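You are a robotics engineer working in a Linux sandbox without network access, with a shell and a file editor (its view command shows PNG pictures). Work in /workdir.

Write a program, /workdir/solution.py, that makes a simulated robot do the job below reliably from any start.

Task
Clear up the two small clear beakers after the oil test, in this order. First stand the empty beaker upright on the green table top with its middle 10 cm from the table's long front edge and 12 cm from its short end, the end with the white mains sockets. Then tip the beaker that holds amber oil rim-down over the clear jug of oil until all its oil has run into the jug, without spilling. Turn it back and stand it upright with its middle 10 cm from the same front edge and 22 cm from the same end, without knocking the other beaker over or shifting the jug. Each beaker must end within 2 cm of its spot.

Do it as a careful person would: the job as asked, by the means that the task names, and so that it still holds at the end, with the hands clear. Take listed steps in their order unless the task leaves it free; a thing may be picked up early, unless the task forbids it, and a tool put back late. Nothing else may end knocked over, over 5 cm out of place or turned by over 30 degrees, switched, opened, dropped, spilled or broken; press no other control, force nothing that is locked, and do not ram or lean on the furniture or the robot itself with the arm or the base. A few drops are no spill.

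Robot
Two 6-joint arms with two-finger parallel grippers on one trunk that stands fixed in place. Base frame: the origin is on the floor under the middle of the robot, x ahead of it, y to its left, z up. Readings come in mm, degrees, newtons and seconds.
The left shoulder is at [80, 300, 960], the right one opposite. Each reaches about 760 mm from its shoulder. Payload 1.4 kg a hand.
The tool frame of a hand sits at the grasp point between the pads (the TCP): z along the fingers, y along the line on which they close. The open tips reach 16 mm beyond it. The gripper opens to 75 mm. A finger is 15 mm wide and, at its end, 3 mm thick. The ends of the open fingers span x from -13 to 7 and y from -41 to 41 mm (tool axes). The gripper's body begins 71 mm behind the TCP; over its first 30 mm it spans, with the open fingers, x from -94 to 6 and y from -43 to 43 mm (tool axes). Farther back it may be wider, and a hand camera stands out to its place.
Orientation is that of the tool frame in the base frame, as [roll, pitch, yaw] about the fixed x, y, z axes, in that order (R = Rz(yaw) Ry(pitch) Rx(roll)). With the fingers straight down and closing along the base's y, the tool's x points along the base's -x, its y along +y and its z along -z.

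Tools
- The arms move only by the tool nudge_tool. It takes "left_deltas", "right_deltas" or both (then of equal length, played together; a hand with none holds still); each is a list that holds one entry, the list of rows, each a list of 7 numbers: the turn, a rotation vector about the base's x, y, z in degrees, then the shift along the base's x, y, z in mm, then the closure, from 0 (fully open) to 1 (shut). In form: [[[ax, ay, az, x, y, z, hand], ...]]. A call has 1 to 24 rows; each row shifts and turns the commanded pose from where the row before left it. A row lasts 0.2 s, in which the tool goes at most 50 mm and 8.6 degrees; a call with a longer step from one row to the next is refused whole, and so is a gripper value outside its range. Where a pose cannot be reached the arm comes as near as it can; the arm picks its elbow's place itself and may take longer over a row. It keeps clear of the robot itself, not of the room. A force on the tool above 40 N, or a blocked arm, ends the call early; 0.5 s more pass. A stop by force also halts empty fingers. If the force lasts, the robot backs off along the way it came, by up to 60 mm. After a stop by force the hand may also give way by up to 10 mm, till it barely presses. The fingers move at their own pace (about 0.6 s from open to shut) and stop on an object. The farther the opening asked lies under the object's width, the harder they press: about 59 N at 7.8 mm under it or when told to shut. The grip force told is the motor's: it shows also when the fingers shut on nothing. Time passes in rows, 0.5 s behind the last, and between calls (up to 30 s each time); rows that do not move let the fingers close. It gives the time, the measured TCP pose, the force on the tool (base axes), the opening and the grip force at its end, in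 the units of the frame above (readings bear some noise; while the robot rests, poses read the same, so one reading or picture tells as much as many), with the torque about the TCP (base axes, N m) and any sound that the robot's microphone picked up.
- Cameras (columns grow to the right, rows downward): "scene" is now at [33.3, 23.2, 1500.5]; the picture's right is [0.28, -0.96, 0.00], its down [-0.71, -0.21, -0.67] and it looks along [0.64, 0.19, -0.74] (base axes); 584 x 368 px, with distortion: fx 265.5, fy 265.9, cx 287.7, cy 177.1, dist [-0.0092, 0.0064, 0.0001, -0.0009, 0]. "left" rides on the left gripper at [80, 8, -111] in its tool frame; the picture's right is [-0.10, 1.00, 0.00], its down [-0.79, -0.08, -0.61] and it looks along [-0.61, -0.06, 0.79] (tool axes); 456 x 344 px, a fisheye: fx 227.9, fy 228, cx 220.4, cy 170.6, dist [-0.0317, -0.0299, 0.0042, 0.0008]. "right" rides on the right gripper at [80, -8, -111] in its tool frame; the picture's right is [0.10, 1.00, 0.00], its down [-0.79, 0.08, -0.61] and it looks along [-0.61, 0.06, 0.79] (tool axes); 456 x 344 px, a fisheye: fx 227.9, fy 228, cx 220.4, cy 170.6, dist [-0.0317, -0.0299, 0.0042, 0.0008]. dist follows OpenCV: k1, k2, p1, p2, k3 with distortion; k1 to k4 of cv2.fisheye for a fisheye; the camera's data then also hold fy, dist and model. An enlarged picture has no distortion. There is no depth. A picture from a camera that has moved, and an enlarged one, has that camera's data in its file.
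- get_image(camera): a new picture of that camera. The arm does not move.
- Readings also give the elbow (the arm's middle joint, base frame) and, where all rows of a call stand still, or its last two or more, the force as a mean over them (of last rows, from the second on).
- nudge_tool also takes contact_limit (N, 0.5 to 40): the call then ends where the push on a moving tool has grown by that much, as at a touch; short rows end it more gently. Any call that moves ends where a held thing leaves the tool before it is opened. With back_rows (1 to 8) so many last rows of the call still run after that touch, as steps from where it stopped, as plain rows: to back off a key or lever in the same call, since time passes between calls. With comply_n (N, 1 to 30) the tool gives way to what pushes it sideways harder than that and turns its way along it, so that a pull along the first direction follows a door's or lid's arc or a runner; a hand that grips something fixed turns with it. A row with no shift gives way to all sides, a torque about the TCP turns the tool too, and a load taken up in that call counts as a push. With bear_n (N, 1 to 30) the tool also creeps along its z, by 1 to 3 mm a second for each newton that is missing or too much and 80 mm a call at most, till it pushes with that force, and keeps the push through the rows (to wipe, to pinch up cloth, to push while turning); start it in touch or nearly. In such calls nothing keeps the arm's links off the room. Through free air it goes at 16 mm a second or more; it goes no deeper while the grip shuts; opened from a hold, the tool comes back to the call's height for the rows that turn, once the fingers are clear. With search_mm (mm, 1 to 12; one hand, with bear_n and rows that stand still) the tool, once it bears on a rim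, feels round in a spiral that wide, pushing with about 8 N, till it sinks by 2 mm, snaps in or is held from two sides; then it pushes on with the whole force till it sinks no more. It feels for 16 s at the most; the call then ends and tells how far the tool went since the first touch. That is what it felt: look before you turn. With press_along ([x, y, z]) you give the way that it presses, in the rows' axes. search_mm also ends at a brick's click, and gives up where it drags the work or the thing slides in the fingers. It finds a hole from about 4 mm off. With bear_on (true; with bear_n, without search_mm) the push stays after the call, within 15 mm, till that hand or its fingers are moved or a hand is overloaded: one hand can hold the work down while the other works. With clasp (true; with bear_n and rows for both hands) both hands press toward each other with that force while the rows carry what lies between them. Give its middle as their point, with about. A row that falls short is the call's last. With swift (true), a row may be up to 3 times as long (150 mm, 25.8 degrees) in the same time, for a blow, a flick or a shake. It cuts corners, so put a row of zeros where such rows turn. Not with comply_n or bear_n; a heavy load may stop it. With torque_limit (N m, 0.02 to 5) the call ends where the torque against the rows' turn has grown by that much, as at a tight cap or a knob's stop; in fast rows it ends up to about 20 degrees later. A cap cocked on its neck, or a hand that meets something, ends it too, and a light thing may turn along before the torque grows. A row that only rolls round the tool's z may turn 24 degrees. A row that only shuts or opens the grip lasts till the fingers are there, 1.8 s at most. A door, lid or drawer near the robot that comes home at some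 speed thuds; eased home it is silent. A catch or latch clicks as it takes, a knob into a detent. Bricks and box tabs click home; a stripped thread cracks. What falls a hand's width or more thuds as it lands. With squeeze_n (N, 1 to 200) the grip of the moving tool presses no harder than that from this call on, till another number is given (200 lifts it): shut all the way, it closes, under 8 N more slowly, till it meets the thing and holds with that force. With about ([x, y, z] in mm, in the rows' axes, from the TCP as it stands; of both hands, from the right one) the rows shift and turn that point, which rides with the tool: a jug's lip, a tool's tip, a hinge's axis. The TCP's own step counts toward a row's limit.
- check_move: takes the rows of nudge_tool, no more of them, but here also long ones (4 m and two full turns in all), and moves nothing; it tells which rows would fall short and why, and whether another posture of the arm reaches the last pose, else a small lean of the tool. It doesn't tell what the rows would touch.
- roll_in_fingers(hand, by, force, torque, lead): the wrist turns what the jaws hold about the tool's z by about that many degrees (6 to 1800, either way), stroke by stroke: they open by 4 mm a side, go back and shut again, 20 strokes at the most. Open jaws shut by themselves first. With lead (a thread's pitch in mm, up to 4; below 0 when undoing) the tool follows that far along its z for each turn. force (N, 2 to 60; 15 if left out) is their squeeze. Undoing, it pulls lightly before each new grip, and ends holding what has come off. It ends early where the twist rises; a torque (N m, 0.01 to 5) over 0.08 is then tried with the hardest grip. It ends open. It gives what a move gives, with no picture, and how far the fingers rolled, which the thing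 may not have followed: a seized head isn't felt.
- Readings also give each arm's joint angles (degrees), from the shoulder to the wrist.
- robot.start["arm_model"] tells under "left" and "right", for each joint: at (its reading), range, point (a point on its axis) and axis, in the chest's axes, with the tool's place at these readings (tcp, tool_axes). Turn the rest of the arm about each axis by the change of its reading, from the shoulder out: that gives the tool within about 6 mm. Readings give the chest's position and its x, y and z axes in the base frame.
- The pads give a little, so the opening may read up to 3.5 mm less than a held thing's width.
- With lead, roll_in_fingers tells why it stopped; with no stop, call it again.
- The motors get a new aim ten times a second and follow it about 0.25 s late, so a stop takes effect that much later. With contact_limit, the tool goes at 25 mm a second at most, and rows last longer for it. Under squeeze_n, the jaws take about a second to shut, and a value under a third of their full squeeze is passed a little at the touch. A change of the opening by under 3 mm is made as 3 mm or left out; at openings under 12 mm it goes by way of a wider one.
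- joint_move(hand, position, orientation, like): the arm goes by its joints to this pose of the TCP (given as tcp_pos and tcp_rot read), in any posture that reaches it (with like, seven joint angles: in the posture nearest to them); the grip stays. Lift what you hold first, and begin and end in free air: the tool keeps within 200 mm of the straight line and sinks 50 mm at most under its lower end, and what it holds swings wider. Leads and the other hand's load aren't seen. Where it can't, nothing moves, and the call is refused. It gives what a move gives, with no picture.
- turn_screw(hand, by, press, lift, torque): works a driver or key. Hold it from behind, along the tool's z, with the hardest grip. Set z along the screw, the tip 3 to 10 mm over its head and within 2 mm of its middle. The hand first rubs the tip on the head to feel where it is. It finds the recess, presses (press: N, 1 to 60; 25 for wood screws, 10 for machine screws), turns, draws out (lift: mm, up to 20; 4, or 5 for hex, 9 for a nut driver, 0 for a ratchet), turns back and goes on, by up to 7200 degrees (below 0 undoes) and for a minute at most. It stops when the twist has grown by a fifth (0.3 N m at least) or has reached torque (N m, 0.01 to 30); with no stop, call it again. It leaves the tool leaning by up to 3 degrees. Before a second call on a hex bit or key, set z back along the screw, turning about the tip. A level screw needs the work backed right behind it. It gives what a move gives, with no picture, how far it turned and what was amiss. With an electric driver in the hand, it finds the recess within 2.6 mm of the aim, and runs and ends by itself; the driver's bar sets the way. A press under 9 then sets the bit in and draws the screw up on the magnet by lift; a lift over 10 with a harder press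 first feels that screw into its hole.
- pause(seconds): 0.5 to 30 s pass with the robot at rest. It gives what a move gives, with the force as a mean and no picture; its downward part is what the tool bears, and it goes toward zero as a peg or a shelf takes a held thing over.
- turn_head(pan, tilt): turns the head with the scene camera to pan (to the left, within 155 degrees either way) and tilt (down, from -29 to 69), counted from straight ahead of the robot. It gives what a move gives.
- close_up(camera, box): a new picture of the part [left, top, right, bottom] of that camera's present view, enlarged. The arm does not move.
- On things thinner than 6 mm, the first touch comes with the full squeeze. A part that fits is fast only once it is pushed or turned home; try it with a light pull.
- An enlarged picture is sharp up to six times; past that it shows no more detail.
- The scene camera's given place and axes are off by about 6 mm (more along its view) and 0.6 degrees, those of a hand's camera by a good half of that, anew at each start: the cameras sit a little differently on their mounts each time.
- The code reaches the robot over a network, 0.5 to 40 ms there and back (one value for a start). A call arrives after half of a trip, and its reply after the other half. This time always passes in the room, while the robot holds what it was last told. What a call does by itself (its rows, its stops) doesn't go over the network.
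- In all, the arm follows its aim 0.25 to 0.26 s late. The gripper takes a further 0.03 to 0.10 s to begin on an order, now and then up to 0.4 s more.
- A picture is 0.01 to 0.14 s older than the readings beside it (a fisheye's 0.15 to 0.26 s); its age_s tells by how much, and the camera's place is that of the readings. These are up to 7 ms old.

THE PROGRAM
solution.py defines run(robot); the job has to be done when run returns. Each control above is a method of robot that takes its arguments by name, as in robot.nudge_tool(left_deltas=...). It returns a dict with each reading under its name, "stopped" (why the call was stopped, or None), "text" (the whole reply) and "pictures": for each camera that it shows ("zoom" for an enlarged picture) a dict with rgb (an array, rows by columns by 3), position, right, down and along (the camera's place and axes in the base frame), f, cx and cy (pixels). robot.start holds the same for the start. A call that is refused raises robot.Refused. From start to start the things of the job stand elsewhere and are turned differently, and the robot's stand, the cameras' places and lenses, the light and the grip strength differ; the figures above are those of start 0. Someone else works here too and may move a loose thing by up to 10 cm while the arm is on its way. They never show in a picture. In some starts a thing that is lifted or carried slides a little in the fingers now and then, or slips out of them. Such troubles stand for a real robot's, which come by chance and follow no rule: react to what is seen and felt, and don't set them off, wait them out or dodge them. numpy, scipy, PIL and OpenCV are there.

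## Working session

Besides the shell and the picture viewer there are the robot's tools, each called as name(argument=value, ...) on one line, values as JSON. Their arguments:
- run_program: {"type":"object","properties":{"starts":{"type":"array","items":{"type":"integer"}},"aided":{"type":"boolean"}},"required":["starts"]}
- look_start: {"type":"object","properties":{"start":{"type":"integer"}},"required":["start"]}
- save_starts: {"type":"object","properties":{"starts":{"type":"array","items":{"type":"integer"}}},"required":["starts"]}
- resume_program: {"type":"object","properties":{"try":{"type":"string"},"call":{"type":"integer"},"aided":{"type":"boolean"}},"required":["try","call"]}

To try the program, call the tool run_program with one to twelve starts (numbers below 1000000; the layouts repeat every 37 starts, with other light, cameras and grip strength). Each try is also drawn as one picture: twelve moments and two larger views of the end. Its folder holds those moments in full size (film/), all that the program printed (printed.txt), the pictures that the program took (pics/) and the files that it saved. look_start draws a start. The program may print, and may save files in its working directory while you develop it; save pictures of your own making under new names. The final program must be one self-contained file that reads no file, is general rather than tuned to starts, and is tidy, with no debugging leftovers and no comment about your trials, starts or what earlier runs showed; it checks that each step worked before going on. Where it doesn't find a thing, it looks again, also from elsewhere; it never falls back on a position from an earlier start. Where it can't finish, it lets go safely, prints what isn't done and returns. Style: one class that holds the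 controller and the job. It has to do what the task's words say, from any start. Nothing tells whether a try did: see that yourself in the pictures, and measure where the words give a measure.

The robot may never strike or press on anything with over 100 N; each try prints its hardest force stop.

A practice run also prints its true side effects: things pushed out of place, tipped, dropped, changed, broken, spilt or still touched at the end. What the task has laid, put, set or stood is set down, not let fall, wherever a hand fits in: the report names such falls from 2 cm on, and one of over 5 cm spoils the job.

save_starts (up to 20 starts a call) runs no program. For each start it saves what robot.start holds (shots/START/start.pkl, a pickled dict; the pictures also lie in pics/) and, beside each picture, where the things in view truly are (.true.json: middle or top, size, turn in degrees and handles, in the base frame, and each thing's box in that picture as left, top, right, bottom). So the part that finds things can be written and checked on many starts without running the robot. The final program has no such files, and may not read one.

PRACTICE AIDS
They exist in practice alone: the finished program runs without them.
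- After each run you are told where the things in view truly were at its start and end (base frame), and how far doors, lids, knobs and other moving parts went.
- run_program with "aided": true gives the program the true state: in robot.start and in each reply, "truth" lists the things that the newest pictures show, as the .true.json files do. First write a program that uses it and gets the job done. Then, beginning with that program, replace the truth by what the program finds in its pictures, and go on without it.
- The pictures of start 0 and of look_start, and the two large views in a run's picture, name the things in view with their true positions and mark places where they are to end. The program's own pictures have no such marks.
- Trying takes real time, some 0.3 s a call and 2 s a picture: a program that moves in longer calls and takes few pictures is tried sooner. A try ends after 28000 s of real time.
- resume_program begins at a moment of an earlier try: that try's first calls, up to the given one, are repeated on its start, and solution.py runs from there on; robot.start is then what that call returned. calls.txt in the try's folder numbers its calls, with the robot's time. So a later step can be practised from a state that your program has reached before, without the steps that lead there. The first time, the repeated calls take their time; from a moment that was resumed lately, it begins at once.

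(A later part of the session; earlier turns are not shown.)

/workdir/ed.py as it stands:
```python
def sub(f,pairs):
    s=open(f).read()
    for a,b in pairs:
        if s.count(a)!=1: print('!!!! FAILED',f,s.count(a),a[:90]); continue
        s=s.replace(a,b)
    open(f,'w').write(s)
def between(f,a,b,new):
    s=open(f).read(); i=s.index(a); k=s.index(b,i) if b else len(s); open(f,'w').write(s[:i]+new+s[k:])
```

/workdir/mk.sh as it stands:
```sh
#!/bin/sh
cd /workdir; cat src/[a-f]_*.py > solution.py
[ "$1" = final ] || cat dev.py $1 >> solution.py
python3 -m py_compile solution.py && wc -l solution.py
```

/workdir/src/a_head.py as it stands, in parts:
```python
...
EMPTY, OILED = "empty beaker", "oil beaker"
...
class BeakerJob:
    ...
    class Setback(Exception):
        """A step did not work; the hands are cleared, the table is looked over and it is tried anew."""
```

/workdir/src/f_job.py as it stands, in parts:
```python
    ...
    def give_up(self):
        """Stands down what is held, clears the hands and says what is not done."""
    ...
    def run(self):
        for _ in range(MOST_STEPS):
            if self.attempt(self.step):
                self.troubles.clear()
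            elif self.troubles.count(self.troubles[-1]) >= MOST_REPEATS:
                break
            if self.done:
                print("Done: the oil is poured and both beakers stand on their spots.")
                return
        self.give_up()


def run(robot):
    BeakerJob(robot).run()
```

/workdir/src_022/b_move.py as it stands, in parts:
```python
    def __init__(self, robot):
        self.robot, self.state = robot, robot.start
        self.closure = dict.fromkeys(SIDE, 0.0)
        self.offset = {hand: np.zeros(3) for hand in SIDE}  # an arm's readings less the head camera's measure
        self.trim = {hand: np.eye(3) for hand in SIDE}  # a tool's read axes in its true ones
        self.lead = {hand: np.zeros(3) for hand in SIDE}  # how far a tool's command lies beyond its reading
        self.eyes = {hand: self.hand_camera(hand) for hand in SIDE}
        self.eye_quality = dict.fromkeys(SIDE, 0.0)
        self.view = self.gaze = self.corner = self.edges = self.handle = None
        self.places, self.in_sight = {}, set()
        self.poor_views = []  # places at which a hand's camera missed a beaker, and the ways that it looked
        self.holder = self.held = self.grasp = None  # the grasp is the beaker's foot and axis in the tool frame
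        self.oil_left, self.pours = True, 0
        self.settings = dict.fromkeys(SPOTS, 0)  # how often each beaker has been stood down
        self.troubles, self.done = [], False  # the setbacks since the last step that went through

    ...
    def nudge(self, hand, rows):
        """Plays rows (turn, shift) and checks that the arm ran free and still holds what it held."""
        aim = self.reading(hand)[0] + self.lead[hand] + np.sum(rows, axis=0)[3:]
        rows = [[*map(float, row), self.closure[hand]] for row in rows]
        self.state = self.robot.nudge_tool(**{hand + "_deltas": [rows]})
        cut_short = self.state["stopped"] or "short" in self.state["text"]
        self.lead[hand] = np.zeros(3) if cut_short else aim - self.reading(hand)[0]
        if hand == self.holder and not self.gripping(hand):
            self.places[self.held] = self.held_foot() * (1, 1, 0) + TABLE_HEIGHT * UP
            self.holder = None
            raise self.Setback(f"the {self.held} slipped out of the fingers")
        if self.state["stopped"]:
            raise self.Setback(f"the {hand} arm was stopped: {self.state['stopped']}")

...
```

run_program(starts=[2012,2013,2014,2015,2016,2017,2018,2019,2020,2033,2034,2035])

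```text
start 2012: the program ran to its end; ended at 163 s after 109 calls; force stops 0; side effects: none; picture: runs/027_start2012/film.png
truly, at the start (base frame, mm): graduated beaker middle [548.0, 17.0, 840.0], turned -81.0 degrees; green table top top [500.0, 0.0, 800.0], turned -90.0 degrees; spray beaker middle [473.0, 127.0, 840.0], turned -80.0 degrees; oil jug middle [482.0, 306.0, 872.0], turned 176.0 degrees; tare key middle [688.0, -196.0, 842.0], slid to -0.0 (shut 0.0, open 2.0); parts scale middle [772.0, -150.0, 829.0], turned -90.0 degrees; socket latch button middle [750.0, 235.0, 883.0], slid to -0.0 (shut 0.0, open 4.0)
truly, at the end (base frame, mm): graduated beaker middle [483.0, -246.0, 840.0], turned -134.0 degrees; green table top top [500.0, 0.0, 800.0], turned -90.0 degrees; spray beaker middle [473.0, -146.0, 840.0], turned -172.0 degrees; oil jug middle [482.0, 306.0, 872.0], turned 176.0 degrees
truly, parts that move: tare key slides from 0 (shut) to 2 (open) mm: -0 at the start, -0 to -0 on the way, -0 at the end; socket latch button slides from 0 (shut) to 4 (open) mm: -0 at the start, -0 to -0 on the way, -0 at the end; power key slides from 0 (shut) to 2 (open) mm: -0 at the start, -0 to -0 on the way, -0 at the end; test key slides from 0 (shut) to 2 (open) mm: -0 at the start, -0 to -0 on the way, -0 at the end; ohm key slides from 0 (shut) to 2 (open) mm: -0 at the start, -0 to -0 on the way, -0 at the end
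Done: the oil is poured and both beakers stand on their spots.

start 2013: the program ran to its end; ended at 281 s after 199 calls; force stops 0; side effects: spilled 6 ml or g; something was spilt; picture: runs/027_start2013/film.png
truly, at the start (base frame, mm): graduated beaker middle [639.0, -171.0, 840.0], turned 178.0 degrees; green table top top [600.0, 50.0, 800.0], turned -90.0 degrees; spray beaker middle [554.0, -54.0, 840.0], turned -116.0 degrees; oil jug middle [606.0, 190.0, 872.0], turned -66.0 degrees
truly, at the end (base frame, mm): graduated beaker middle [582.0, -200.0, 840.0], turned -171.0 degrees; green table top top [600.0, 50.0, 800.0], turned -90.0 degrees; spray beaker middle [578.0, -105.0, 840.0], turned 128.0 degrees; oil jug middle [606.0, 190.0, 872.0], turned -66.0 degrees
truly, parts that move: tare key slides from 0 (shut) to 2 (open) mm: -0 at the start, -0 to -0 on the way, -0 at the end; power key slides from 0 (shut) to 2 (open) mm: -0 at the start, -0 to -0 on the way, -0 at the end; test key slides from 0 (shut) to 2 (open) mm: -0 at the start, -0 to -0 on the way, -0 at the end; ohm key slides from 0 (shut) to 2 (open) mm: -0 at the start, -0 to -0 on the way, -0 at the end; socket latch button slides from 0 (shut) to 4 (open) mm: -0 at the start, -0 to -0 on the way, -0 at the end
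Setback: the hand's camera does not show the empty beaker where it should be.
Setback: the oil beaker slipped out of the fingers.
Done: the oil is poured and both beakers stand on their spots.

start 2014: the program ran to its end; ended at 225 s after 162 calls; force stops 0; side effects: none; picture: runs/027_start2014/film.png
truly, at the start (base frame, mm): graduated beaker middle [527.0, 93.0, 840.0], turned -70.0 degrees; green table top top [500.0, 50.0, 800.0], turned -90.0 degrees; spray beaker middle [470.0, 208.0, 840.0], turned -90.0 degrees; oil jug middle [520.0, 365.0, 872.0], turned -45.0 degrees; tare key middle [688.0, -146.0, 842.0], slid to -0.0 (shut 0.0, open 2.0); parts scale middle [772.0, -100.0, 829.0], turned -90.0 degrees; socket latch button middle [750.0, 285.0, 883.0], slid to -0.0 (shut 0.0, open 4.0)
truly, at the end (base frame, mm): graduated beaker middle [484.0, -198.0, 840.0], turned -128.0 degrees; green table top top [500.0, 50.0, 800.0], turned -90.0 degrees; spray beaker middle [478.0, -91.0, 840.0], turned 172.0 degrees; oil jug middle [520.0, 365.0, 872.0], turned -45.0 degrees
truly, parts that move: tare key slides from 0 (shut) to 2 (open) mm: -0 at the start, -0 to -0 on the way, -0 at the end; socket latch button slides from 0 (shut) to 4 (open) mm: -0 at the start, -0 to -0 on the way, -0 at the end; power key slides from 0 (shut) to 2 (open) mm: -0 at the start, -0 to -0 on the way, -0 at the end; test key slides from 0 (shut) to 2 (open) mm: -0 at the start, -0 to -0 on the way, -0 at the end; ohm key slides from 0 (shut) to 2 (open) mm: -0 at the start, -0 to -0 on the way, -0 at the end
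Setback: the hand's camera does not show the empty beaker where it should be.
Done: the oil is poured and both beakers stand on their spots.

start 2015: the program ran to its end; ended at 170 s after 117 calls; force stops 0; side effects: none; picture: runs/027_start2015/film.png
truly, at the start (base frame, mm): graduated beaker middle [557.0, -125.0, 840.0], turned -10.0 degrees; green table top top [500.0, 50.0, 800.0], turned -90.0 degrees; spray beaker middle [457.0, -53.0, 840.0], turned -90.0 degrees; oil jug middle [502.0, 160.0, 872.0], turned -84.0 degrees; tare key middle [688.0, -146.0, 842.0], slid to -0.0 (shut 0.0, open 2.0); parts scale middle [772.0, -100.0, 829.0], turned -90.0 degrees; socket latch button middle [750.0, 285.0, 883.0], slid to -0.0 (shut 0.0, open 4.0)
truly, at the end (base frame, mm): graduated beaker middle [483.0, -201.0, 840.0], turned -18.0 degrees; green table top top [500.0, 50.0, 800.0], turned -90.0 degrees; spray beaker middle [479.0, -100.0, 840.0], turned -127.0 degrees; oil jug middle [502.0, 160.0, 872.0], turned -84.0 degrees
truly, parts that move: tare key slides from 0 (shut) to 2 (open) mm: -0 at the start, -0 to -0 on the way, -0 at the end; socket latch button slides from 0 (shut) to 4 (open) mm: -0 at the start, -0 to -0 on the way, -0 at the end; power key slides from 0 (shut) to 2 (open) mm: -0 at the start, -0 to -0 on the way, -0 at the end; test key slides from 0 (shut) to 2 (open) mm: -0 at the start, -0 to -0 on the way, -0 at the end; ohm key slides from 0 (shut) to 2 (open) mm: -0 at the start, -0 to -0 on the way, -0 at the end
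Setback: something on the table has been moved.
Done: the oil is poured and both beakers stand on their spots.

start 2016: the program ran to its end; ended at 164 s after 112 calls; force stops 0; side effects: none; picture: runs/027_start2016/film.png
truly, at the start (base frame, mm): graduated beaker middle [492.0, 93.0, 840.0], turned -107.0 degrees; green table top top [450.0, 100.0, 800.0], turned -90.0 degrees; spray beaker middle [445.0, 267.0, 840.0], turned -53.0 degrees; oil jug middle [460.0, 439.0, 872.0], turned -90.0 degrees; tare key middle [638.0, -96.0, 842.0], slid to -0.0 (shut 0.0, open 2.0); socket latch button middle [700.0, 335.0, 883.0], slid to -0.0 (shut 0.0, open 4.0); test key middle [708.0, 211.0, 863.0], slid to -0.0 (shut 0.0, open 2.0); parts scale middle [722.0, -50.0, 829.0], turned -90.0 degrees; power key middle [708.0, 156.0, 863.0], slid to -0.0 (shut 0.0, open 2.0)
truly, at the end (base frame, mm): graduated beaker middle [434.0, -155.0, 840.0], turned -141.0 degrees; green table top top [450.0, 100.0, 800.0], turned -90.0 degrees; spray beaker middle [432.0, -60.0, 840.0], turned -144.0 degrees; oil jug middle [460.0, 439.0, 872.0], turned -90.0 degrees
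truly, parts that move: tare key slides from 0 (shut) to 2 (open) mm: -0 at the start, -0 to -0 on the way, -0 at the end; socket latch button slides from 0 (shut) to 4 (open) mm: -0 at the start, -0 to -0 on the way, -0 at the end; test key slides from 0 (shut) to 2 (open) mm: -0 at the start, -0 to -0 on the way, -0 at the end; power key slides from 0 (shut) to 2 (open) mm: -0 at the start, -0 to -0 on the way, -0 at the end; ohm key slides from 0 (shut) to 2 (open) mm: -0 at the start, -0 to -0 on the way, -0 at the end
Done: the oil is poured and both beakers stand on their spots.

start 2017: the program ran to its end; ended at 215 s after 161 calls; force stops 0; side effects: none; picture: runs/027_start2017/film.png
truly, at the start (base frame, mm): graduated beaker middle [496.0, -265.0, 840.0], turned -81.0 degrees; green table top top [500.0, 50.0, 800.0], turned -90.0 degrees; spray beaker middle [459.0, -102.0, 840.0], turned -14.0 degrees; oil jug middle [524.0, 72.0, 872.0], turned 21.0 degrees; tare key middle [688.0, -146.0, 842.0], slid to -0.0 (shut 0.0, open 2.0); socket latch button middle [750.0, 285.0, 883.0], slid to -0.0 (shut 0.0, open 4.0); test key middle [758.0, 161.0, 863.0], slid to -0.0 (shut 0.0, open 2.0); power key middle [758.0, 106.0, 863.0], slid to -0.0 (shut 0.0, open 2.0); parts scale middle [772.0, -100.0, 829.0], turned -90.0 degrees; ohm key middle [807.0, 132.0, 863.0], slid to -0.0 (shut 0.0, open 2.0)
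truly, at the end (base frame, mm): graduated beaker middle [484.0, -197.0, 840.0], turned -32.0 degrees; green table top top [500.0, 50.0, 800.0], turned -90.0 degrees; spray beaker middle [485.0, -97.0, 840.0], turned 18.0 degrees; oil jug middle [524.0, 72.0, 872.0], turned 21.0 degrees
truly, parts that move: tare key slides from 0 (shut) to 2 (open) mm: -0 at the start, -0 to -0 on the way, -0 at the end; socket latch button slides from 0 (shut) to 4 (open) mm: -0 at the start, -0 to -0 on the way, -0 at the end; test key slides from 0 (shut) to 2 (open) mm: -0 at the start, -0 to -0 on the way, -0 at the end; power key slides from 0 (shut) to 2 (open) mm: -0 at the start, -0 to -0 on the way, -0 at the end; ohm key slides from 0 (shut) to 2 (open) mm: -0 at the start, -0 to -0 on the way, -0 at the end
Done: the oil is poured and both beakers stand on their spots.

start 2018: the program ran to its end; ended at 209 s after 144 calls; force stops 0; side effects: none; picture: runs/027_start2018/film.png
truly, at the start (base frame, mm): graduated beaker middle [480.0, -194.0, 840.0], turned -138.0 degrees; green table top top [450.0, 0.0, 800.0], turned -90.0 degrees; spray beaker middle [396.0, -88.0, 840.0], turned 103.0 degrees; oil jug middle [440.0, 147.0, 872.0], turned -69.0 degrees; tare key middle [638.0, -196.0, 842.0], slid to -0.0 (shut 0.0, open 2.0); socket latch button middle [700.0, 235.0, 883.0], slid to -0.0 (shut 0.0, open 4.0); parts scale middle [722.0, -150.0, 829.0], turned -90.0 degrees; test key middle [708.0, 111.0, 863.0], slid to -0.0 (shut 0.0, open 2.0); power key middle [708.0, 56.0, 863.0], slid to -0.0 (shut 0.0, open 2.0); ohm key middle [757.0, 82.0, 863.0], slid to -0.0 (shut 0.0, open 2.0)
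truly, at the end (base frame, mm): graduated beaker middle [426.0, -251.0, 840.0], turned 178.0 degrees; green table top top [450.0, 0.0, 800.0], turned -90.0 degrees; spray beaker middle [432.0, -160.0, 840.0], turned 83.0 degrees; oil jug middle [440.0, 147.0, 872.0], turned -69.0 degrees
truly, parts that move: tare key slides from 0 (shut) to 2 (open) mm: -0 at the start, -0 to -0 on the way, -0 at the end; socket latch button slides from 0 (shut) to 4 (open) mm: -0 at the start, -0 to -0 on the way, -0 at the end; test key slides from 0 (shut) to 2 (open) mm: -0 at the start, -0 to -0 on the way, -0 at the end; power key slides from 0 (shut) to 2 (open) mm: -0 at the start, -0 to -0 on the way, -0 at the end; ohm key slides from 0 (shut) to 2 (open) mm: -0 at the start, -0 to -0 on the way, -0 at the end
Done: the oil is poured and both beakers stand on their spots.

start 2019: the program ran to its end; ended at 172 s after 118 calls; force stops 0; side effects: none; picture: runs/027_start2019/film.png
truly, at the start (base frame, mm): graduated beaker middle [455.0, -99.0, 840.0], turned 67.0 degrees; green table top top [450.0, 50.0, 800.0], turned -90.0 degrees; spray beaker middle [432.0, 61.0, 840.0], turned 91.0 degrees; oil jug middle [457.0, 263.0, 872.0], turned 40.0 degrees; tare key middle [638.0, -146.0, 842.0], slid to -0.0 (shut 0.0, open 2.0); socket latch button middle [700.0, 285.0, 883.0], slid to -0.0 (shut 0.0, open 4.0); parts scale middle [722.0, -100.0, 829.0], turned -90.0 degrees; test key middle [708.0, 161.0, 863.0], slid to -0.0 (shut 0.0, open 2.0); power key middle [708.0, 106.0, 863.0], slid to -0.0 (shut 0.0, open 2.0)
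truly, at the end (base frame, mm): graduated beaker middle [436.0, -204.0, 840.0], turned 37.0 degrees; green table top top [450.0, 50.0, 800.0], turned -90.0 degrees; spray beaker middle [423.0, -108.0, 840.0], turned 8.0 degrees; oil jug middle [457.0, 263.0, 872.0], turned 40.0 degrees
truly, parts that move: tare key slides from 0 (shut) to 2 (open) mm: -0 at the start, -0 to -0 on the way, -0 at the end; socket latch button slides from 0 (shut) to 4 (open) mm: -0 at the start, -0 to -0 on the way, -0 at the end; test key slides from 0 (shut) to 2 (open) mm: -0 at the start, -0 to -0 on the way, -0 at the end; power key slides from 0 (shut) to 2 (open) mm: -0 at the start, -0 to -0 on the way, -0 at the end; ohm key slides from 0 (shut) to 2 (open) mm: -0 at the start, -0 to -0 on the way, -0 at the end
Done: the oil is poured and both beakers stand on their spots.

start 2020: the program ran to its end; ended at 163 s after 112 calls; force stops 0; side effects: none; picture: runs/027_start2020/film.png
truly, at the start (base frame, mm): graduated beaker middle [532.0, 80.0, 840.0], turned 125.0 degrees; green table top top [500.0, 50.0, 800.0], turned -90.0 degrees; spray beaker middle [453.0, 241.0, 840.0], turned 46.0 degrees; oil jug middle [510.0, 399.0, 872.0], turned -90.0 degrees; parts scale middle [772.0, -100.0, 829.0], turned -90.0 degrees; socket latch button middle [750.0, 285.0, 883.0], slid to -0.0 (shut 0.0, open 4.0)
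truly, at the end (base frame, mm): graduated beaker middle [478.0, -202.0, 840.0], turned 96.0 degrees; green table top top [500.0, 50.0, 800.0], turned -90.0 degrees; spray beaker middle [477.0, -108.0, 840.0], turned -47.0 degrees; oil jug middle [510.0, 399.0, 872.0], turned -90.0 degrees
truly, parts that move: socket latch button slides from 0 (shut) to 4 (open) mm: -0 at the start, -0 to -0 on the way, -0 at the end; power key slides from 0 (shut) to 2 (open) mm: -0 at the start, -0 to -0 on the way, -0 at the end; test key slides from 0 (shut) to 2 (open) mm: -0 at the start, -0 to -0 on the way, -0 at the end; ohm key slides from 0 (shut) to 2 (open) mm: -0 at the start, -0 to -0 on the way, -0 at the end; tare key slides from 0 (shut) to 2 (open) mm: -0 at the start, -0 to -0 on the way, -0 at the end
Done: the oil is poured and both beakers stand on their spots.

start 2033: the program ran to its end; ended at 161 s after 107 calls; force stops 0; side effects: none; picture: runs/027_start2033/film.png
truly, at the start (base frame, mm): graduated beaker middle [538.0, -33.0, 840.0], turned 99.0 degrees; green table top top [500.0, 50.0, 800.0], turned -90.0 degrees; spray beaker middle [462.0, 74.0, 840.0], turned -99.0 degrees; oil jug middle [504.0, 233.0, 872.0], turned 129.0 degrees; tare key middle [688.0, -146.0, 842.0], slid to -0.0 (shut 0.0, open 2.0); parts scale middle [772.0, -100.0, 829.0], turned -90.0 degrees; socket latch button middle [750.0, 285.0, 883.0], slid to -0.0 (shut 0.0, open 4.0)
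truly, at the end (base frame, mm): graduated beaker middle [478.0, -203.0, 840.0], turned 54.0 degrees; green table top top [500.0, 50.0, 800.0], turned -90.0 degrees; spray beaker middle [479.0, -105.0, 840.0], turned -175.0 degrees; oil jug middle [504.0, 233.0, 872.0], turned 129.0 degrees
truly, parts that move: tare key slides from 0 (shut) to 2 (open) mm: -0 at the start, -0 to -0 on the way, -0 at the end; socket latch button slides from 0 (shut) to 4 (open) mm: -0 at the start, -0 to -0 on the way, -0 at the end; power key slides from 0 (shut) to 2 (open) mm: -0 at the start, -0 to -0 on the way, -0 at the end; test key slides from 0 (shut) to 2 (open) mm: -0 at the start, -0 to -0 on the way, -0 at the end; ohm key slides from 0 (shut) to 2 (open) mm: -0 at the start, -0 to -0 on the way, -0 at the end
Done: the oil is poured and both beakers stand on their spots.

start 2034: the program ran to its end; ended at 169 s after 116 calls; force stops 0; side effects: none; picture: runs/027_start2034/film.png
truly, at the start (base frame, mm): graduated beaker middle [509.0, -110.0, 840.0], turned 28.0 degrees; green table top top [450.0, 100.0, 800.0], turned -90.0 degrees; spray beaker middle [462.0, 72.0, 840.0], turned 88.0 degrees; oil jug middle [485.0, 238.0, 872.0], turned 37.0 degrees; tare key middle [638.0, -96.0, 842.0], slid to -0.0 (shut 0.0, open 2.0); socket latch button middle [700.0, 335.0, 883.0], slid to -0.0 (shut 0.0, open 4.0); test key middle [708.0, 211.0, 863.0], slid to -0.0 (shut 0.0, open 2.0); parts scale middle [722.0, -50.0, 829.0], turned -90.0 degrees; power key middle [708.0, 156.0, 863.0], slid to -0.0 (shut 0.0, open 2.0)
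truly, at the end (base frame, mm): graduated beaker middle [429.0, -144.0, 840.0], turned -2.0 degrees; green table top top [450.0, 100.0, 800.0], turned -90.0 degrees; spray beaker middle [424.0, -50.0, 840.0], turned 11.0 degrees; oil jug middle [485.0, 238.0, 872.0], turned 37.0 degrees
truly, parts that move: tare key slides from 0 (shut) to 2 (open) mm: -0 at the start, -0 to -0 on the way, -0 at the end; socket latch button slides from 0 (shut) to 4 (open) mm: -0 at the start, -0 to -0 on the way, -0 at the end; test key slides from 0 (shut) to 2 (open) mm: -0 at the start, -0 to -0 on the way, -0 at the end; power key slides from 0 (shut) to 2 (open) mm: -0 at the start, -0 to -0 on the way, -0 at the end; ohm key slides from 0 (shut) to 2 (open) mm: -0 at the start, -0 to -0 on the way, -0 at the end
Done: the oil is poured and both beakers stand on their spots.

start 2035: the program ran to its end; ended at 173 s after 115 calls; force stops 0; side effects: none; picture: runs/027_start2035/film.png
truly, at the start (base frame, mm): graduated beaker middle [519.0, 4.0, 840.0], turned -49.0 degrees; green table top top [500.0, 50.0, 800.0], turned -90.0 degrees; spray beaker middle [447.0, 114.0, 840.0], turned 157.0 degrees; oil jug middle [510.0, 357.0, 872.0], turned -61.0 degrees; tare key middle [688.0, -146.0, 842.0], slid to -0.0 (shut 0.0, open 2.0); parts scale middle [772.0, -100.0, 829.0], turned -90.0 degrees; socket latch button middle [750.0, 285.0, 883.0], slid to -0.0 (shut 0.0, open 4.0)
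truly, at the end (base frame, mm): graduated beaker middle [477.0, -203.0, 840.0], turned -94.0 degrees; green table top top [500.0, 50.0, 800.0], turned -90.0 degrees; spray beaker middle [475.0, -103.0, 840.0], turned 136.0 degrees; oil jug middle [510.0, 357.0, 872.0], turned -61.0 degrees
truly, parts that move: tare key slides from 0 (shut) to 2 (open) mm: -0 at the start, -0 to -0 on the way, -0 at the end; socket latch button slides from 0 (shut) to 4 (open) mm: -0 at the start, -0 to -0 on the way, -0 at the end; power key slides from 0 (shut) to 2 (open) mm: -0 at the start, -0 to -0 on the way, -0 at the end; test key slides from 0 (shut) to 2 (open) mm: -0 at the start, -0 to -0 on the way, -0 at the end; ohm key slides from 0 (shut) to 2 (open) mm: -0 at the start, -0 to -0 on the way, -0 at the end
Done: the oil is poured and both beakers stand on their spots.
```

View /workdir/runs/027_start2013/film.png

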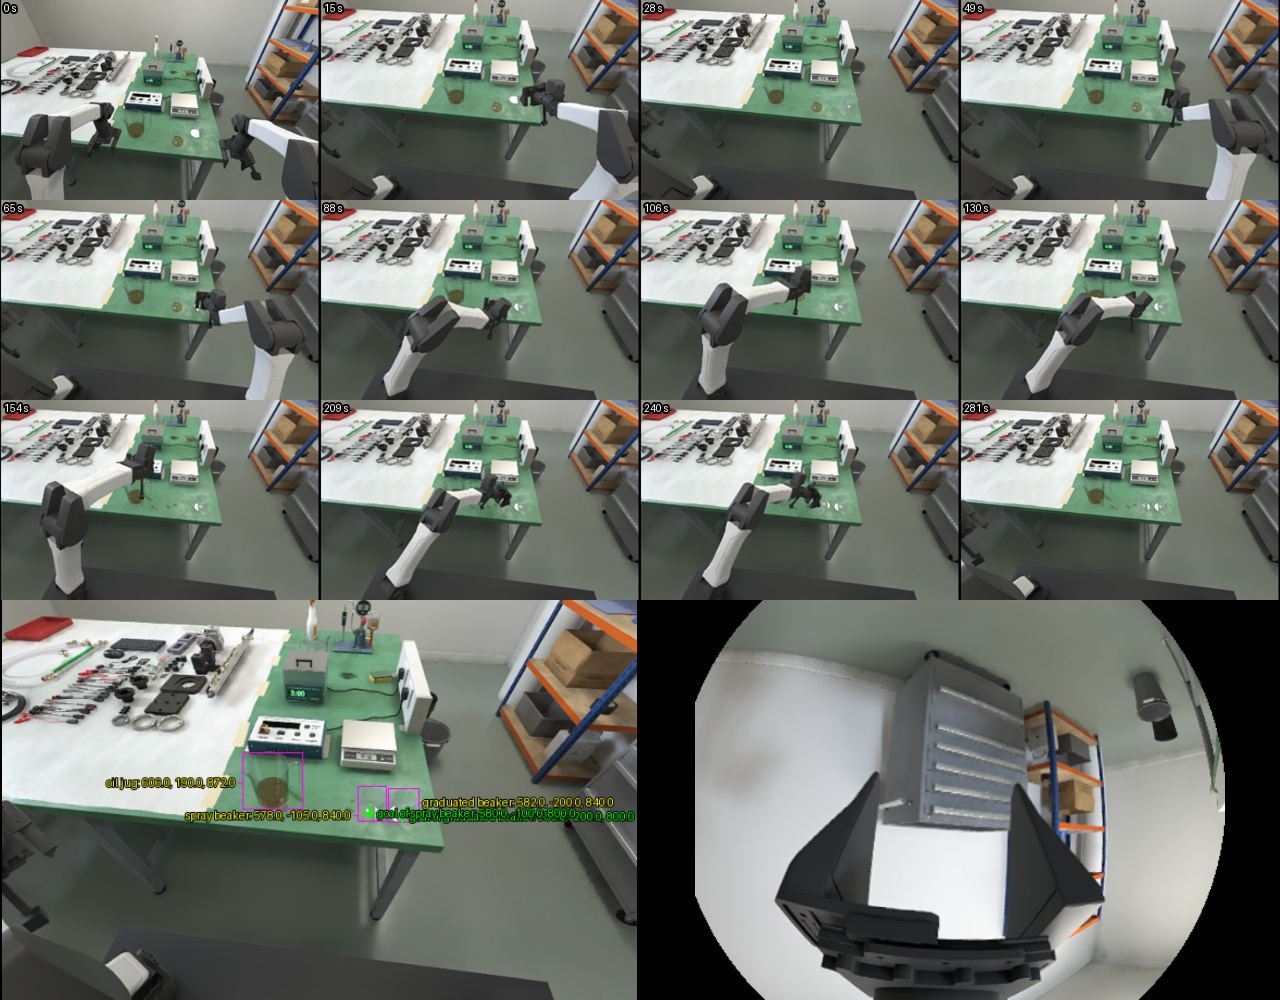

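```bash
cd /workdir && ./mk.sh
```

```text
1105 solution.py
```

run_program(starts=[2013,2010], aided=true)

```text
start 2013: the program ran to its end; ended at 167 s after 114 calls; force stops 0; side effects: none; picture: runs/028_start2013/film.png
truly, at the start (base frame, mm): graduated beaker middle [639.0, -171.0, 840.0], turned 178.0 degrees; green table top top [600.0, 50.0, 800.0], turned -90.0 degrees; spray beaker middle [554.0, -54.0, 840.0], turned -116.0 degrees; oil jug middle [606.0, 190.0, 872.0], turned -66.0 degrees
truly, at the end (base frame, mm): graduated beaker middle [583.0, -196.0, 840.0], turned 164.0 degrees; green table top top [600.0, 50.0, 800.0], turned -90.0 degrees; spray beaker middle [575.0, -97.0, 840.0], turned -163.0 degrees; oil jug middle [606.0, 190.0, 872.0], turned -66.0 degrees
truly, parts that move: tare key slides from 0 (shut) to 2 (open) mm: -0 at the start, -0 to -0 on the way, -0 at the end; power key slides from 0 (shut) to 2 (open) mm: -0 at the start, -0 to -0 on the way, -0 at the end; test key slides from 0 (shut) to 2 (open) mm: -0 at the start, -0 to -0 on the way, -0 at the end; ohm key slides from 0 (shut) to 2 (open) mm: -0 at the start, -0 to -0 on the way, -0 at the end; socket latch button slides from 0 (shut) to 4 (open) mm: -0 at the start, -0 to -0 on the way, -0 at the end
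Done: the oil is poured and both beakers stand on their spots.

start 2010: the program ran to its end; ended at 292 s after 214 calls; force stops 0; side effects: none; picture: runs/028_start2010/film.png
truly, at the start (base frame, mm): graduated beaker middle [525.0, 29.0, 840.0], turned -27.0 degrees; green table top top [500.0, 50.0, 800.0], turned -90.0 degrees; spray beaker middle [486.0, 193.0, 840.0], turned 81.0 degrees; oil jug middle [530.0, 311.0, 872.0], turned 2.0 degrees; tare key middle [688.0, -146.0, 842.0], slid to -0.0 (shut 0.0, open 2.0); parts scale middle [772.0, -100.0, 829.0], turned -90.0 degrees; socket latch button middle [750.0, 285.0, 883.0], slid to -0.0 (shut 0.0, open 4.0)
truly, at the end (base frame, mm): graduated beaker middle [480.0, -206.0, 840.0], turned -103.0 degrees; green table top top [500.0, 50.0, 800.0], turned -90.0 degrees; spray beaker middle [475.0, -112.0, 840.0], turned -21.0 degrees; oil jug middle [530.0, 311.0, 872.0], turned 2.0 degrees
truly, parts that move: tare key slides from 0 (shut) to 2 (open) mm: -0 at the start, -0 to -0 on the way, -0 at the end; socket latch button slides from 0 (shut) to 4 (open) mm: -0 at the start, -0 to -0 on the way, -0 at the end; power key slides from 0 (shut) to 2 (open) mm: -0 at the start, -0 to -0 on the way, -0 at the end; test key slides from 0 (shut) to 2 (open) mm: -0 at the start, -0 to -0 on the way, -0 at the end; ohm key slides from 0 (shut) to 2 (open) mm: -0 at the start, -0 to -0 on the way, -0 at the end
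Setback: the hand's camera does not show the empty beaker where it should be.
Done: the oil is poured and both beakers stand on their spots.
```

```bash
cd /workdir && awk '$2>92 && $2<116' runs/027_start2013/calls.txt; echo; awk '$2>82 && $2<100' runs/026_start2010/calls.txt; ls runs/027_start2013/pics | tr '\n' ' ' | cut -c1-1800; head -3 runs/027_start2013/calls.txt
```

```text
76 92.1 s close_up
77 93.9 s nudge_tool
78 93.9 s close_up
79 95.8 s nudge_tool
80 96.7 s nudge_tool
81 98.6 s nudge_tool
82 100.0 s nudge_tool
83 101.3 s nudge_tool
84 101.3 s close_up
85 101.5 s close_up
86 105.9 s nudge_tool
87 108.0 s nudge_tool
88 110.3 s nudge_tool
89 115.0 s nudge_tool

70 83.3 s nudge_tool
71 84.2 s nudge_tool
72 85.1 s nudge_tool
73 87.0 s nudge_tool
74 88.4 s nudge_tool
75 89.3 s nudge_tool
76 89.3 s close_up
77 89.5 s close_up
78 93.1 s nudge_tool
79 95.2 s nudge_tool
80 99.9 s nudge_tool
000_left.json 000_left.png 000_right.json 000_right.png 000_scene.json 000_scene.png 005_scene.json 005_scene.png 006_zoom.json 006_zoom.png 008_scene.json 008_scene.png 009_zoom.json 009_zoom.png 010_zoom.json 010_zoom.png 011_zoom.json 011_zoom.png 014_zoom.json 014_zoom.png 015_zoom.json 015_zoom.png 016_zoom.json 016_zoom.png 018_zoom.json 018_zoom.png 024_scene.json 024_scene.png 025_zoom.json 025_zoom.png 026_zoom.json 026_zoom.png 027_zoom.json 027_zoom.png 029_zoom.json 029_zoom.png 030_zoom.json 030_zoom.png 032_zoom.json 032_zoom.png 036_zoom.json 036_zoom.png 039_zoom.json 039_zoom.png 043_zoom.json 043_zoom.png 050_zoom.json 050_zoom.png 053_zoom.json 053_zoom.png 054_zoom.json 054_zoom.png 058_zoom.json 058_zoom.png 073_scene.json 073_scene.png 074_zoom.json 074_zoom.png 075_zoom.json 075_zoom.png 076_zoom.json 076_zoom.png 080_zoom.json 080_zoom.png 081_zoom.json 081_zoom.png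 083_zoom.json 083_zoom.png 087_zoom.json 087_zoom.png 090_zoom.json 090_zoom.png 093_zoom.json 093_zoom.png 100_zoom.json 100_zoom.png 101_zoom.json 101_zoom.png 109_scene.json 109_scene.png 110_zoom.json 110_zoom.png 111_zoom.json 111_zoom.png 112_zoom.json 112_zoom.png 115_zoom.json 115_zoom.png 116_zoom.json 116_zoom.png 118_zoom.json 118_zoom.png 124_zoom.json 124_zoom.png 129_zoom.json 129_zoom.png 133_zoom.json 133_zoom.png 139_zoom.json 139_zoom.png 140_zoom.json 140_zoom.png 145_zoom.json 145_zoom.png 146_zoom.json 146_zoom.png 149_zoom.json 149_zoom.png 161_zoom.json 161_zoom.png 162_zoom.json 162_zoom.png 164_zoom.json 164_zoom.png 182_scene.json 182_scene.png 183_zoom.json 183_zoom.png 184_zoom.json 184_zoom.png 185_zoom.json 185_zoom.png 188_zoom.json 188_zoom.png 189_zoom.json 189_zoom.png 191_zoom.json 191_zoom.png 195_zoom.json 195_zoom.png 199_zoom.json 199_zoom.png 20
1 4.0 s nudge_tool
2 8.0 s nudge_tool
3 9.1 s turn_head
```

```bash
cd /workdir && cat > solution.py <<'E'
def run(robot):
    s=robot.start
    print({k:s[k] for k in s if k.startswith('left_') and k!='left_joint angles'}, s.get('stopped'))
    r=robot.get_image(camera='scene')
    print([(t['name'],t['centre'],t.get('foot_top_z'),t.get('tilt')) for t in r['truth'] if 'beaker' in t['name']])
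E
```

```text
(no output)
```

resume_program(try="027_start2013", call=85, aided=true)

```text
start 2013: the program ran to its end; ended at 102 s after 1 calls; force stops 0; side effects: spray beaker is still touched; picture: runs/029_start2013/film.png
truly, at the start (base frame, mm): graduated beaker middle [639.0, -171.0, 840.0], turned 178.0 degrees; green table top top [600.0, 50.0, 800.0], turned -90.0 degrees; spray beaker middle [554.0, -54.0, 840.0], turned -116.0 degrees; oil jug middle [606.0, 190.0, 872.0], turned -66.0 degrees
truly, at the end (base frame, mm): graduated beaker middle [582.0, -200.0, 840.0], turned -171.0 degrees; spray beaker middle [554.0, -53.0, 863.0], turned -116.0 degrees; oil jug middle [606.0, 190.0, 872.0], turned -66.0 degrees; tare key middle [788.0, -146.0, 842.0], slid to -0.0 (shut 0.0, open 2.0); parts scale middle [872.0, -100.0, 829.0], turned -90.0 degrees; power key middle [858.0, 106.0, 863.0], slid to -0.0 (shut 0.0, open 2.0); test key middle [858.0, 161.0, 863.0], slid to -0.0 (shut 0.0, open 2.0); ohm key middle [907.0, 132.0, 863.0], slid to -0.0 (shut 0.0, open 2.0); socket latch button middle [850.0, 285.0, 883.0], slid to -0.0 (shut 0.0, open 4.0)
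truly, parts that move: socket latch button slides from 0 (shut) to 4 (open) mm: -0 at the start, -0 to -0 on the way, -0 at the end; tare key slides from 0 (shut) to 2 (open) mm: -0 at the start, -0 to -0 on the way, -0 at the end; power key slides from 0 (shut) to 2 (open) mm: -0 at the start, -0 to -0 on the way, -0 at the end; test key slides from 0 (shut) to 2 (open) mm: -0 at the start, -0 to -0 on the way, -0 at the end; ohm key slides from 0 (shut) to 2 (open) mm: -0 at the start, -0 to -0 on the way, -0 at the end
{'left_tcp_pos': [558.7, -58.4, 880.9], 'left_tcp_rot': [-179.6, 61.7, 175.3], 'left_wrist_force': [-1.0, 1.1, -2.5], 'left_ft_torque': [-0.02, -0.03, -0.05], 'left_opening': 68.8, 'left_grip_force': 57.6, 'left_elbow': [218.1, 153.0, 1137.0]} None
[('graduated beaker', [582.0, -200.0, 840.0], [800.0, 880.0], 0), ('spray beaker', [554.0, -53.0, 863.0], [823.0, 904.0], 0)]
```

resume_program(try="027_start2013", call=86, aided=true)

```text
start 2013: the program ran to its end; ended at 106 s after 1 calls; force stops 0; side effects: spray beaker is still touched; picture: runs/030_start2013/film.png
truly, at the start (base frame, mm): graduated beaker middle [639.0, -171.0, 840.0], turned 178.0 degrees; green table top top [600.0, 50.0, 800.0], turned -90.0 degrees; spray beaker middle [554.0, -54.0, 840.0], turned -116.0 degrees; oil jug middle [606.0, 190.0, 872.0], turned -66.0 degrees
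truly, at the end (base frame, mm): graduated beaker middle [582.0, -200.0, 840.0], turned -171.0 degrees; green table top top [600.0, 50.0, 800.0], turned -90.0 degrees; spray beaker middle [559.0, 54.0, 920.0], turned -105.0 degrees; oil jug middle [606.0, 190.0, 872.0], turned -66.0 degrees; tare key middle [788.0, -146.0, 842.0], slid to -0.0 (shut 0.0, open 2.0); test key middle [858.0, 161.0, 863.0], slid to -0.0 (shut 0.0, open 2.0); parts scale middle [872.0, -100.0, 829.0], turned -90.0 degrees; socket latch button middle [850.0, 285.0, 883.0], slid to -0.0 (shut 0.0, open 4.0)
truly, parts that move: tare key slides from 0 (shut) to 2 (open) mm: -0 at the start, -0 to -0 on the way, -0 at the end; power key slides from 0 (shut) to 2 (open) mm: -0 at the start, -0 to -0 on the way, -0 at the end; test key slides from 0 (shut) to 2 (open) mm: -0 at the start, -0 to -0 on the way, -0 at the end; socket latch button slides from 0 (shut) to 4 (open) mm: -0 at the start, -0 to -0 on the way, -0 at the end
{'left_tcp_pos': [566.4, 52.2, 961.1], 'left_tcp_rot': [-177.9, 62.2, -176.0], 'left_wrist_force': [-0.8, 0.3, -2.5], 'left_ft_torque': [-0.03, -0.07, 0.01], 'left_opening': 69.1, 'left_grip_force': 57.4, 'left_elbow': [186.1, 217.0, 1189.0]} None
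[('graduated beaker', [582.0, -200.0, 840.0], [800.0, 880.0], 0), ('spray beaker', [559.0, 54.0, 920.0], [879.0, 961.0], 1)]
```

resume_program(try="026_start2010", call=78, aided=true)

```text
start 2010: the program ran to its end; ended at 93 s after 1 calls; force stops 0; side effects: none; picture: runs/031_start2010/film.png
truly, at the start (base frame, mm): graduated beaker middle [525.0, 29.0, 840.0], turned -27.0 degrees; green table top top [500.0, 50.0, 800.0], turned -90.0 degrees; spray beaker middle [486.0, 193.0, 840.0], turned 81.0 degrees; oil jug middle [530.0, 311.0, 872.0], turned 2.0 degrees; tare key middle [688.0, -146.0, 842.0], slid to -0.0 (shut 0.0, open 2.0); parts scale middle [772.0, -100.0, 829.0], turned -90.0 degrees; socket latch button middle [750.0, 285.0, 883.0], slid to -0.0 (shut 0.0, open 4.0)
truly, at the end (base frame, mm): graduated beaker middle [477.0, -214.0, 840.0], turned -45.0 degrees; green table top top [500.0, 50.0, 800.0], turned -90.0 degrees; spray beaker middle [501.0, 189.0, 840.0], turned 96.0 degrees; oil jug middle [530.0, 311.0, 872.0], turned 2.0 degrees; socket latch button middle [750.0, 285.0, 883.0], slid to -0.0 (shut 0.0, open 4.0); ohm key middle [807.0, 132.0, 863.0], slid to -0.0 (shut 0.0, open 2.0); tare key middle [688.0, -146.0, 842.0], slid to -0.0 (shut 0.0, open 2.0); parts scale middle [772.0, -100.0, 829.0], turned -90.0 degrees
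truly, parts that move: tare key slides from 0 (shut) to 2 (open) mm: -0 at the start, -0 to -0 on the way, -0 at the end; socket latch button slides from 0 (shut) to 4 (open) mm: -0 at the start, -0 to -0 on the way, -0 at the end; power key slides from 0 (shut) to 2 (open) mm: -0 at the start, -0 to -0 on the way, -0 at the end; test key slides from 0 (shut) to 2 (open) mm: -0 at the start, -0 to -0 on the way, -0 at the end; ohm key slides from 0 (shut) to 2 (open) mm: -0 at the start, -0 to -0 on the way, -0 at the end
{'left_tcp_pos': [484.1, 195.3, 960.8], 'left_tcp_rot': [177.2, 61.1, -142.6], 'left_wrist_force': [-0.4, 0.0, 1.0], 'left_ft_torque': [0.07, -0.01, 0.03], 'left_opening': 0.0, 'left_grip_force': 42.1, 'left_elbow': [145.9, 252.2, 1212.1]} stopped in row 7 (left hand): the held thing left the tool; the commanded pose is now the measured one
[('graduated beaker', [477.0, -214.0, 840.0], [800.0, 880.0], 0), ('spray beaker', [501.0, 189.0, 840.0], [800.0, 880.0], 0)]
```

```bash
cd /workdir && ./mk.sh final && md5sum solution.py
```

```text
1026 solution.py
beb6ba2caef17fb55a8f35e3f23ad727  solution.py
```

```bash
cd /workdir && cp solution.py sol_027.py && python3 - <<'E'
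from ed import sub
import glob
src={f:open(f).read() for f in glob.glob('src/[a-f]_*.py')}
def where(t): return next(f for f,s in src.items() if t in s)
a="        self.oil_left, self.pours = True, 0\n"
sub(where(a),[(a,"        self.oil_left, self.oil_fell, self.pours = True, False, 0\n")])
a='''            self.holder = None
            raise self.Setback(f"the {self.held} slipped out of the fingers")
'''
sub(where(a),[(a,'''            self.holder = None
            self.oil_fell |= self.held == OILED and self.oil_left
            raise self.Setback(f"the {self.held} slipped out of the fingers")
''')])
sub('src/f_job.py',[('''            if self.done:
                print("Done: the oil is poured and both beakers stand on their spots.")
                return
        self.give_up()
''','''            if self.done:
                break
        if self.done:
            print("The oil beaker is emptied and both beakers stand on their spots.")
        else:
            self.give_up()
        if self.oil_fell:
            print("Not sure: the beaker fell while it held oil, so some may be spilt.")
''')])
E
./mk.sh final && awk 'length>120' solution.py | wc -l; diff sol_027.py solution.py; md5sum solution.py
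```

```text
1031 solution.py
0
236c236
<         self.oil_left, self.pours = True, 0
---
>         self.oil_left, self.oil_fell, self.pours = True, False, 0
268a269
>             self.oil_fell |= self.held == OILED and self.oil_left
1020,1022c1021,1027
<                 print("Done: the oil is poured and both beakers stand on their spots.")
<                 return
<         self.give_up()
---
>                 break
>         if self.done:
>             print("The oil beaker is emptied and both beakers stand on their spots.")
>         else:
>             self.give_up()
>         if self.oil_fell:
>             print("Not sure: the beaker fell while it held oil, so some may be spilt.")
a097aad645df0ccbddd2f76520ba86f4  solution.py
```

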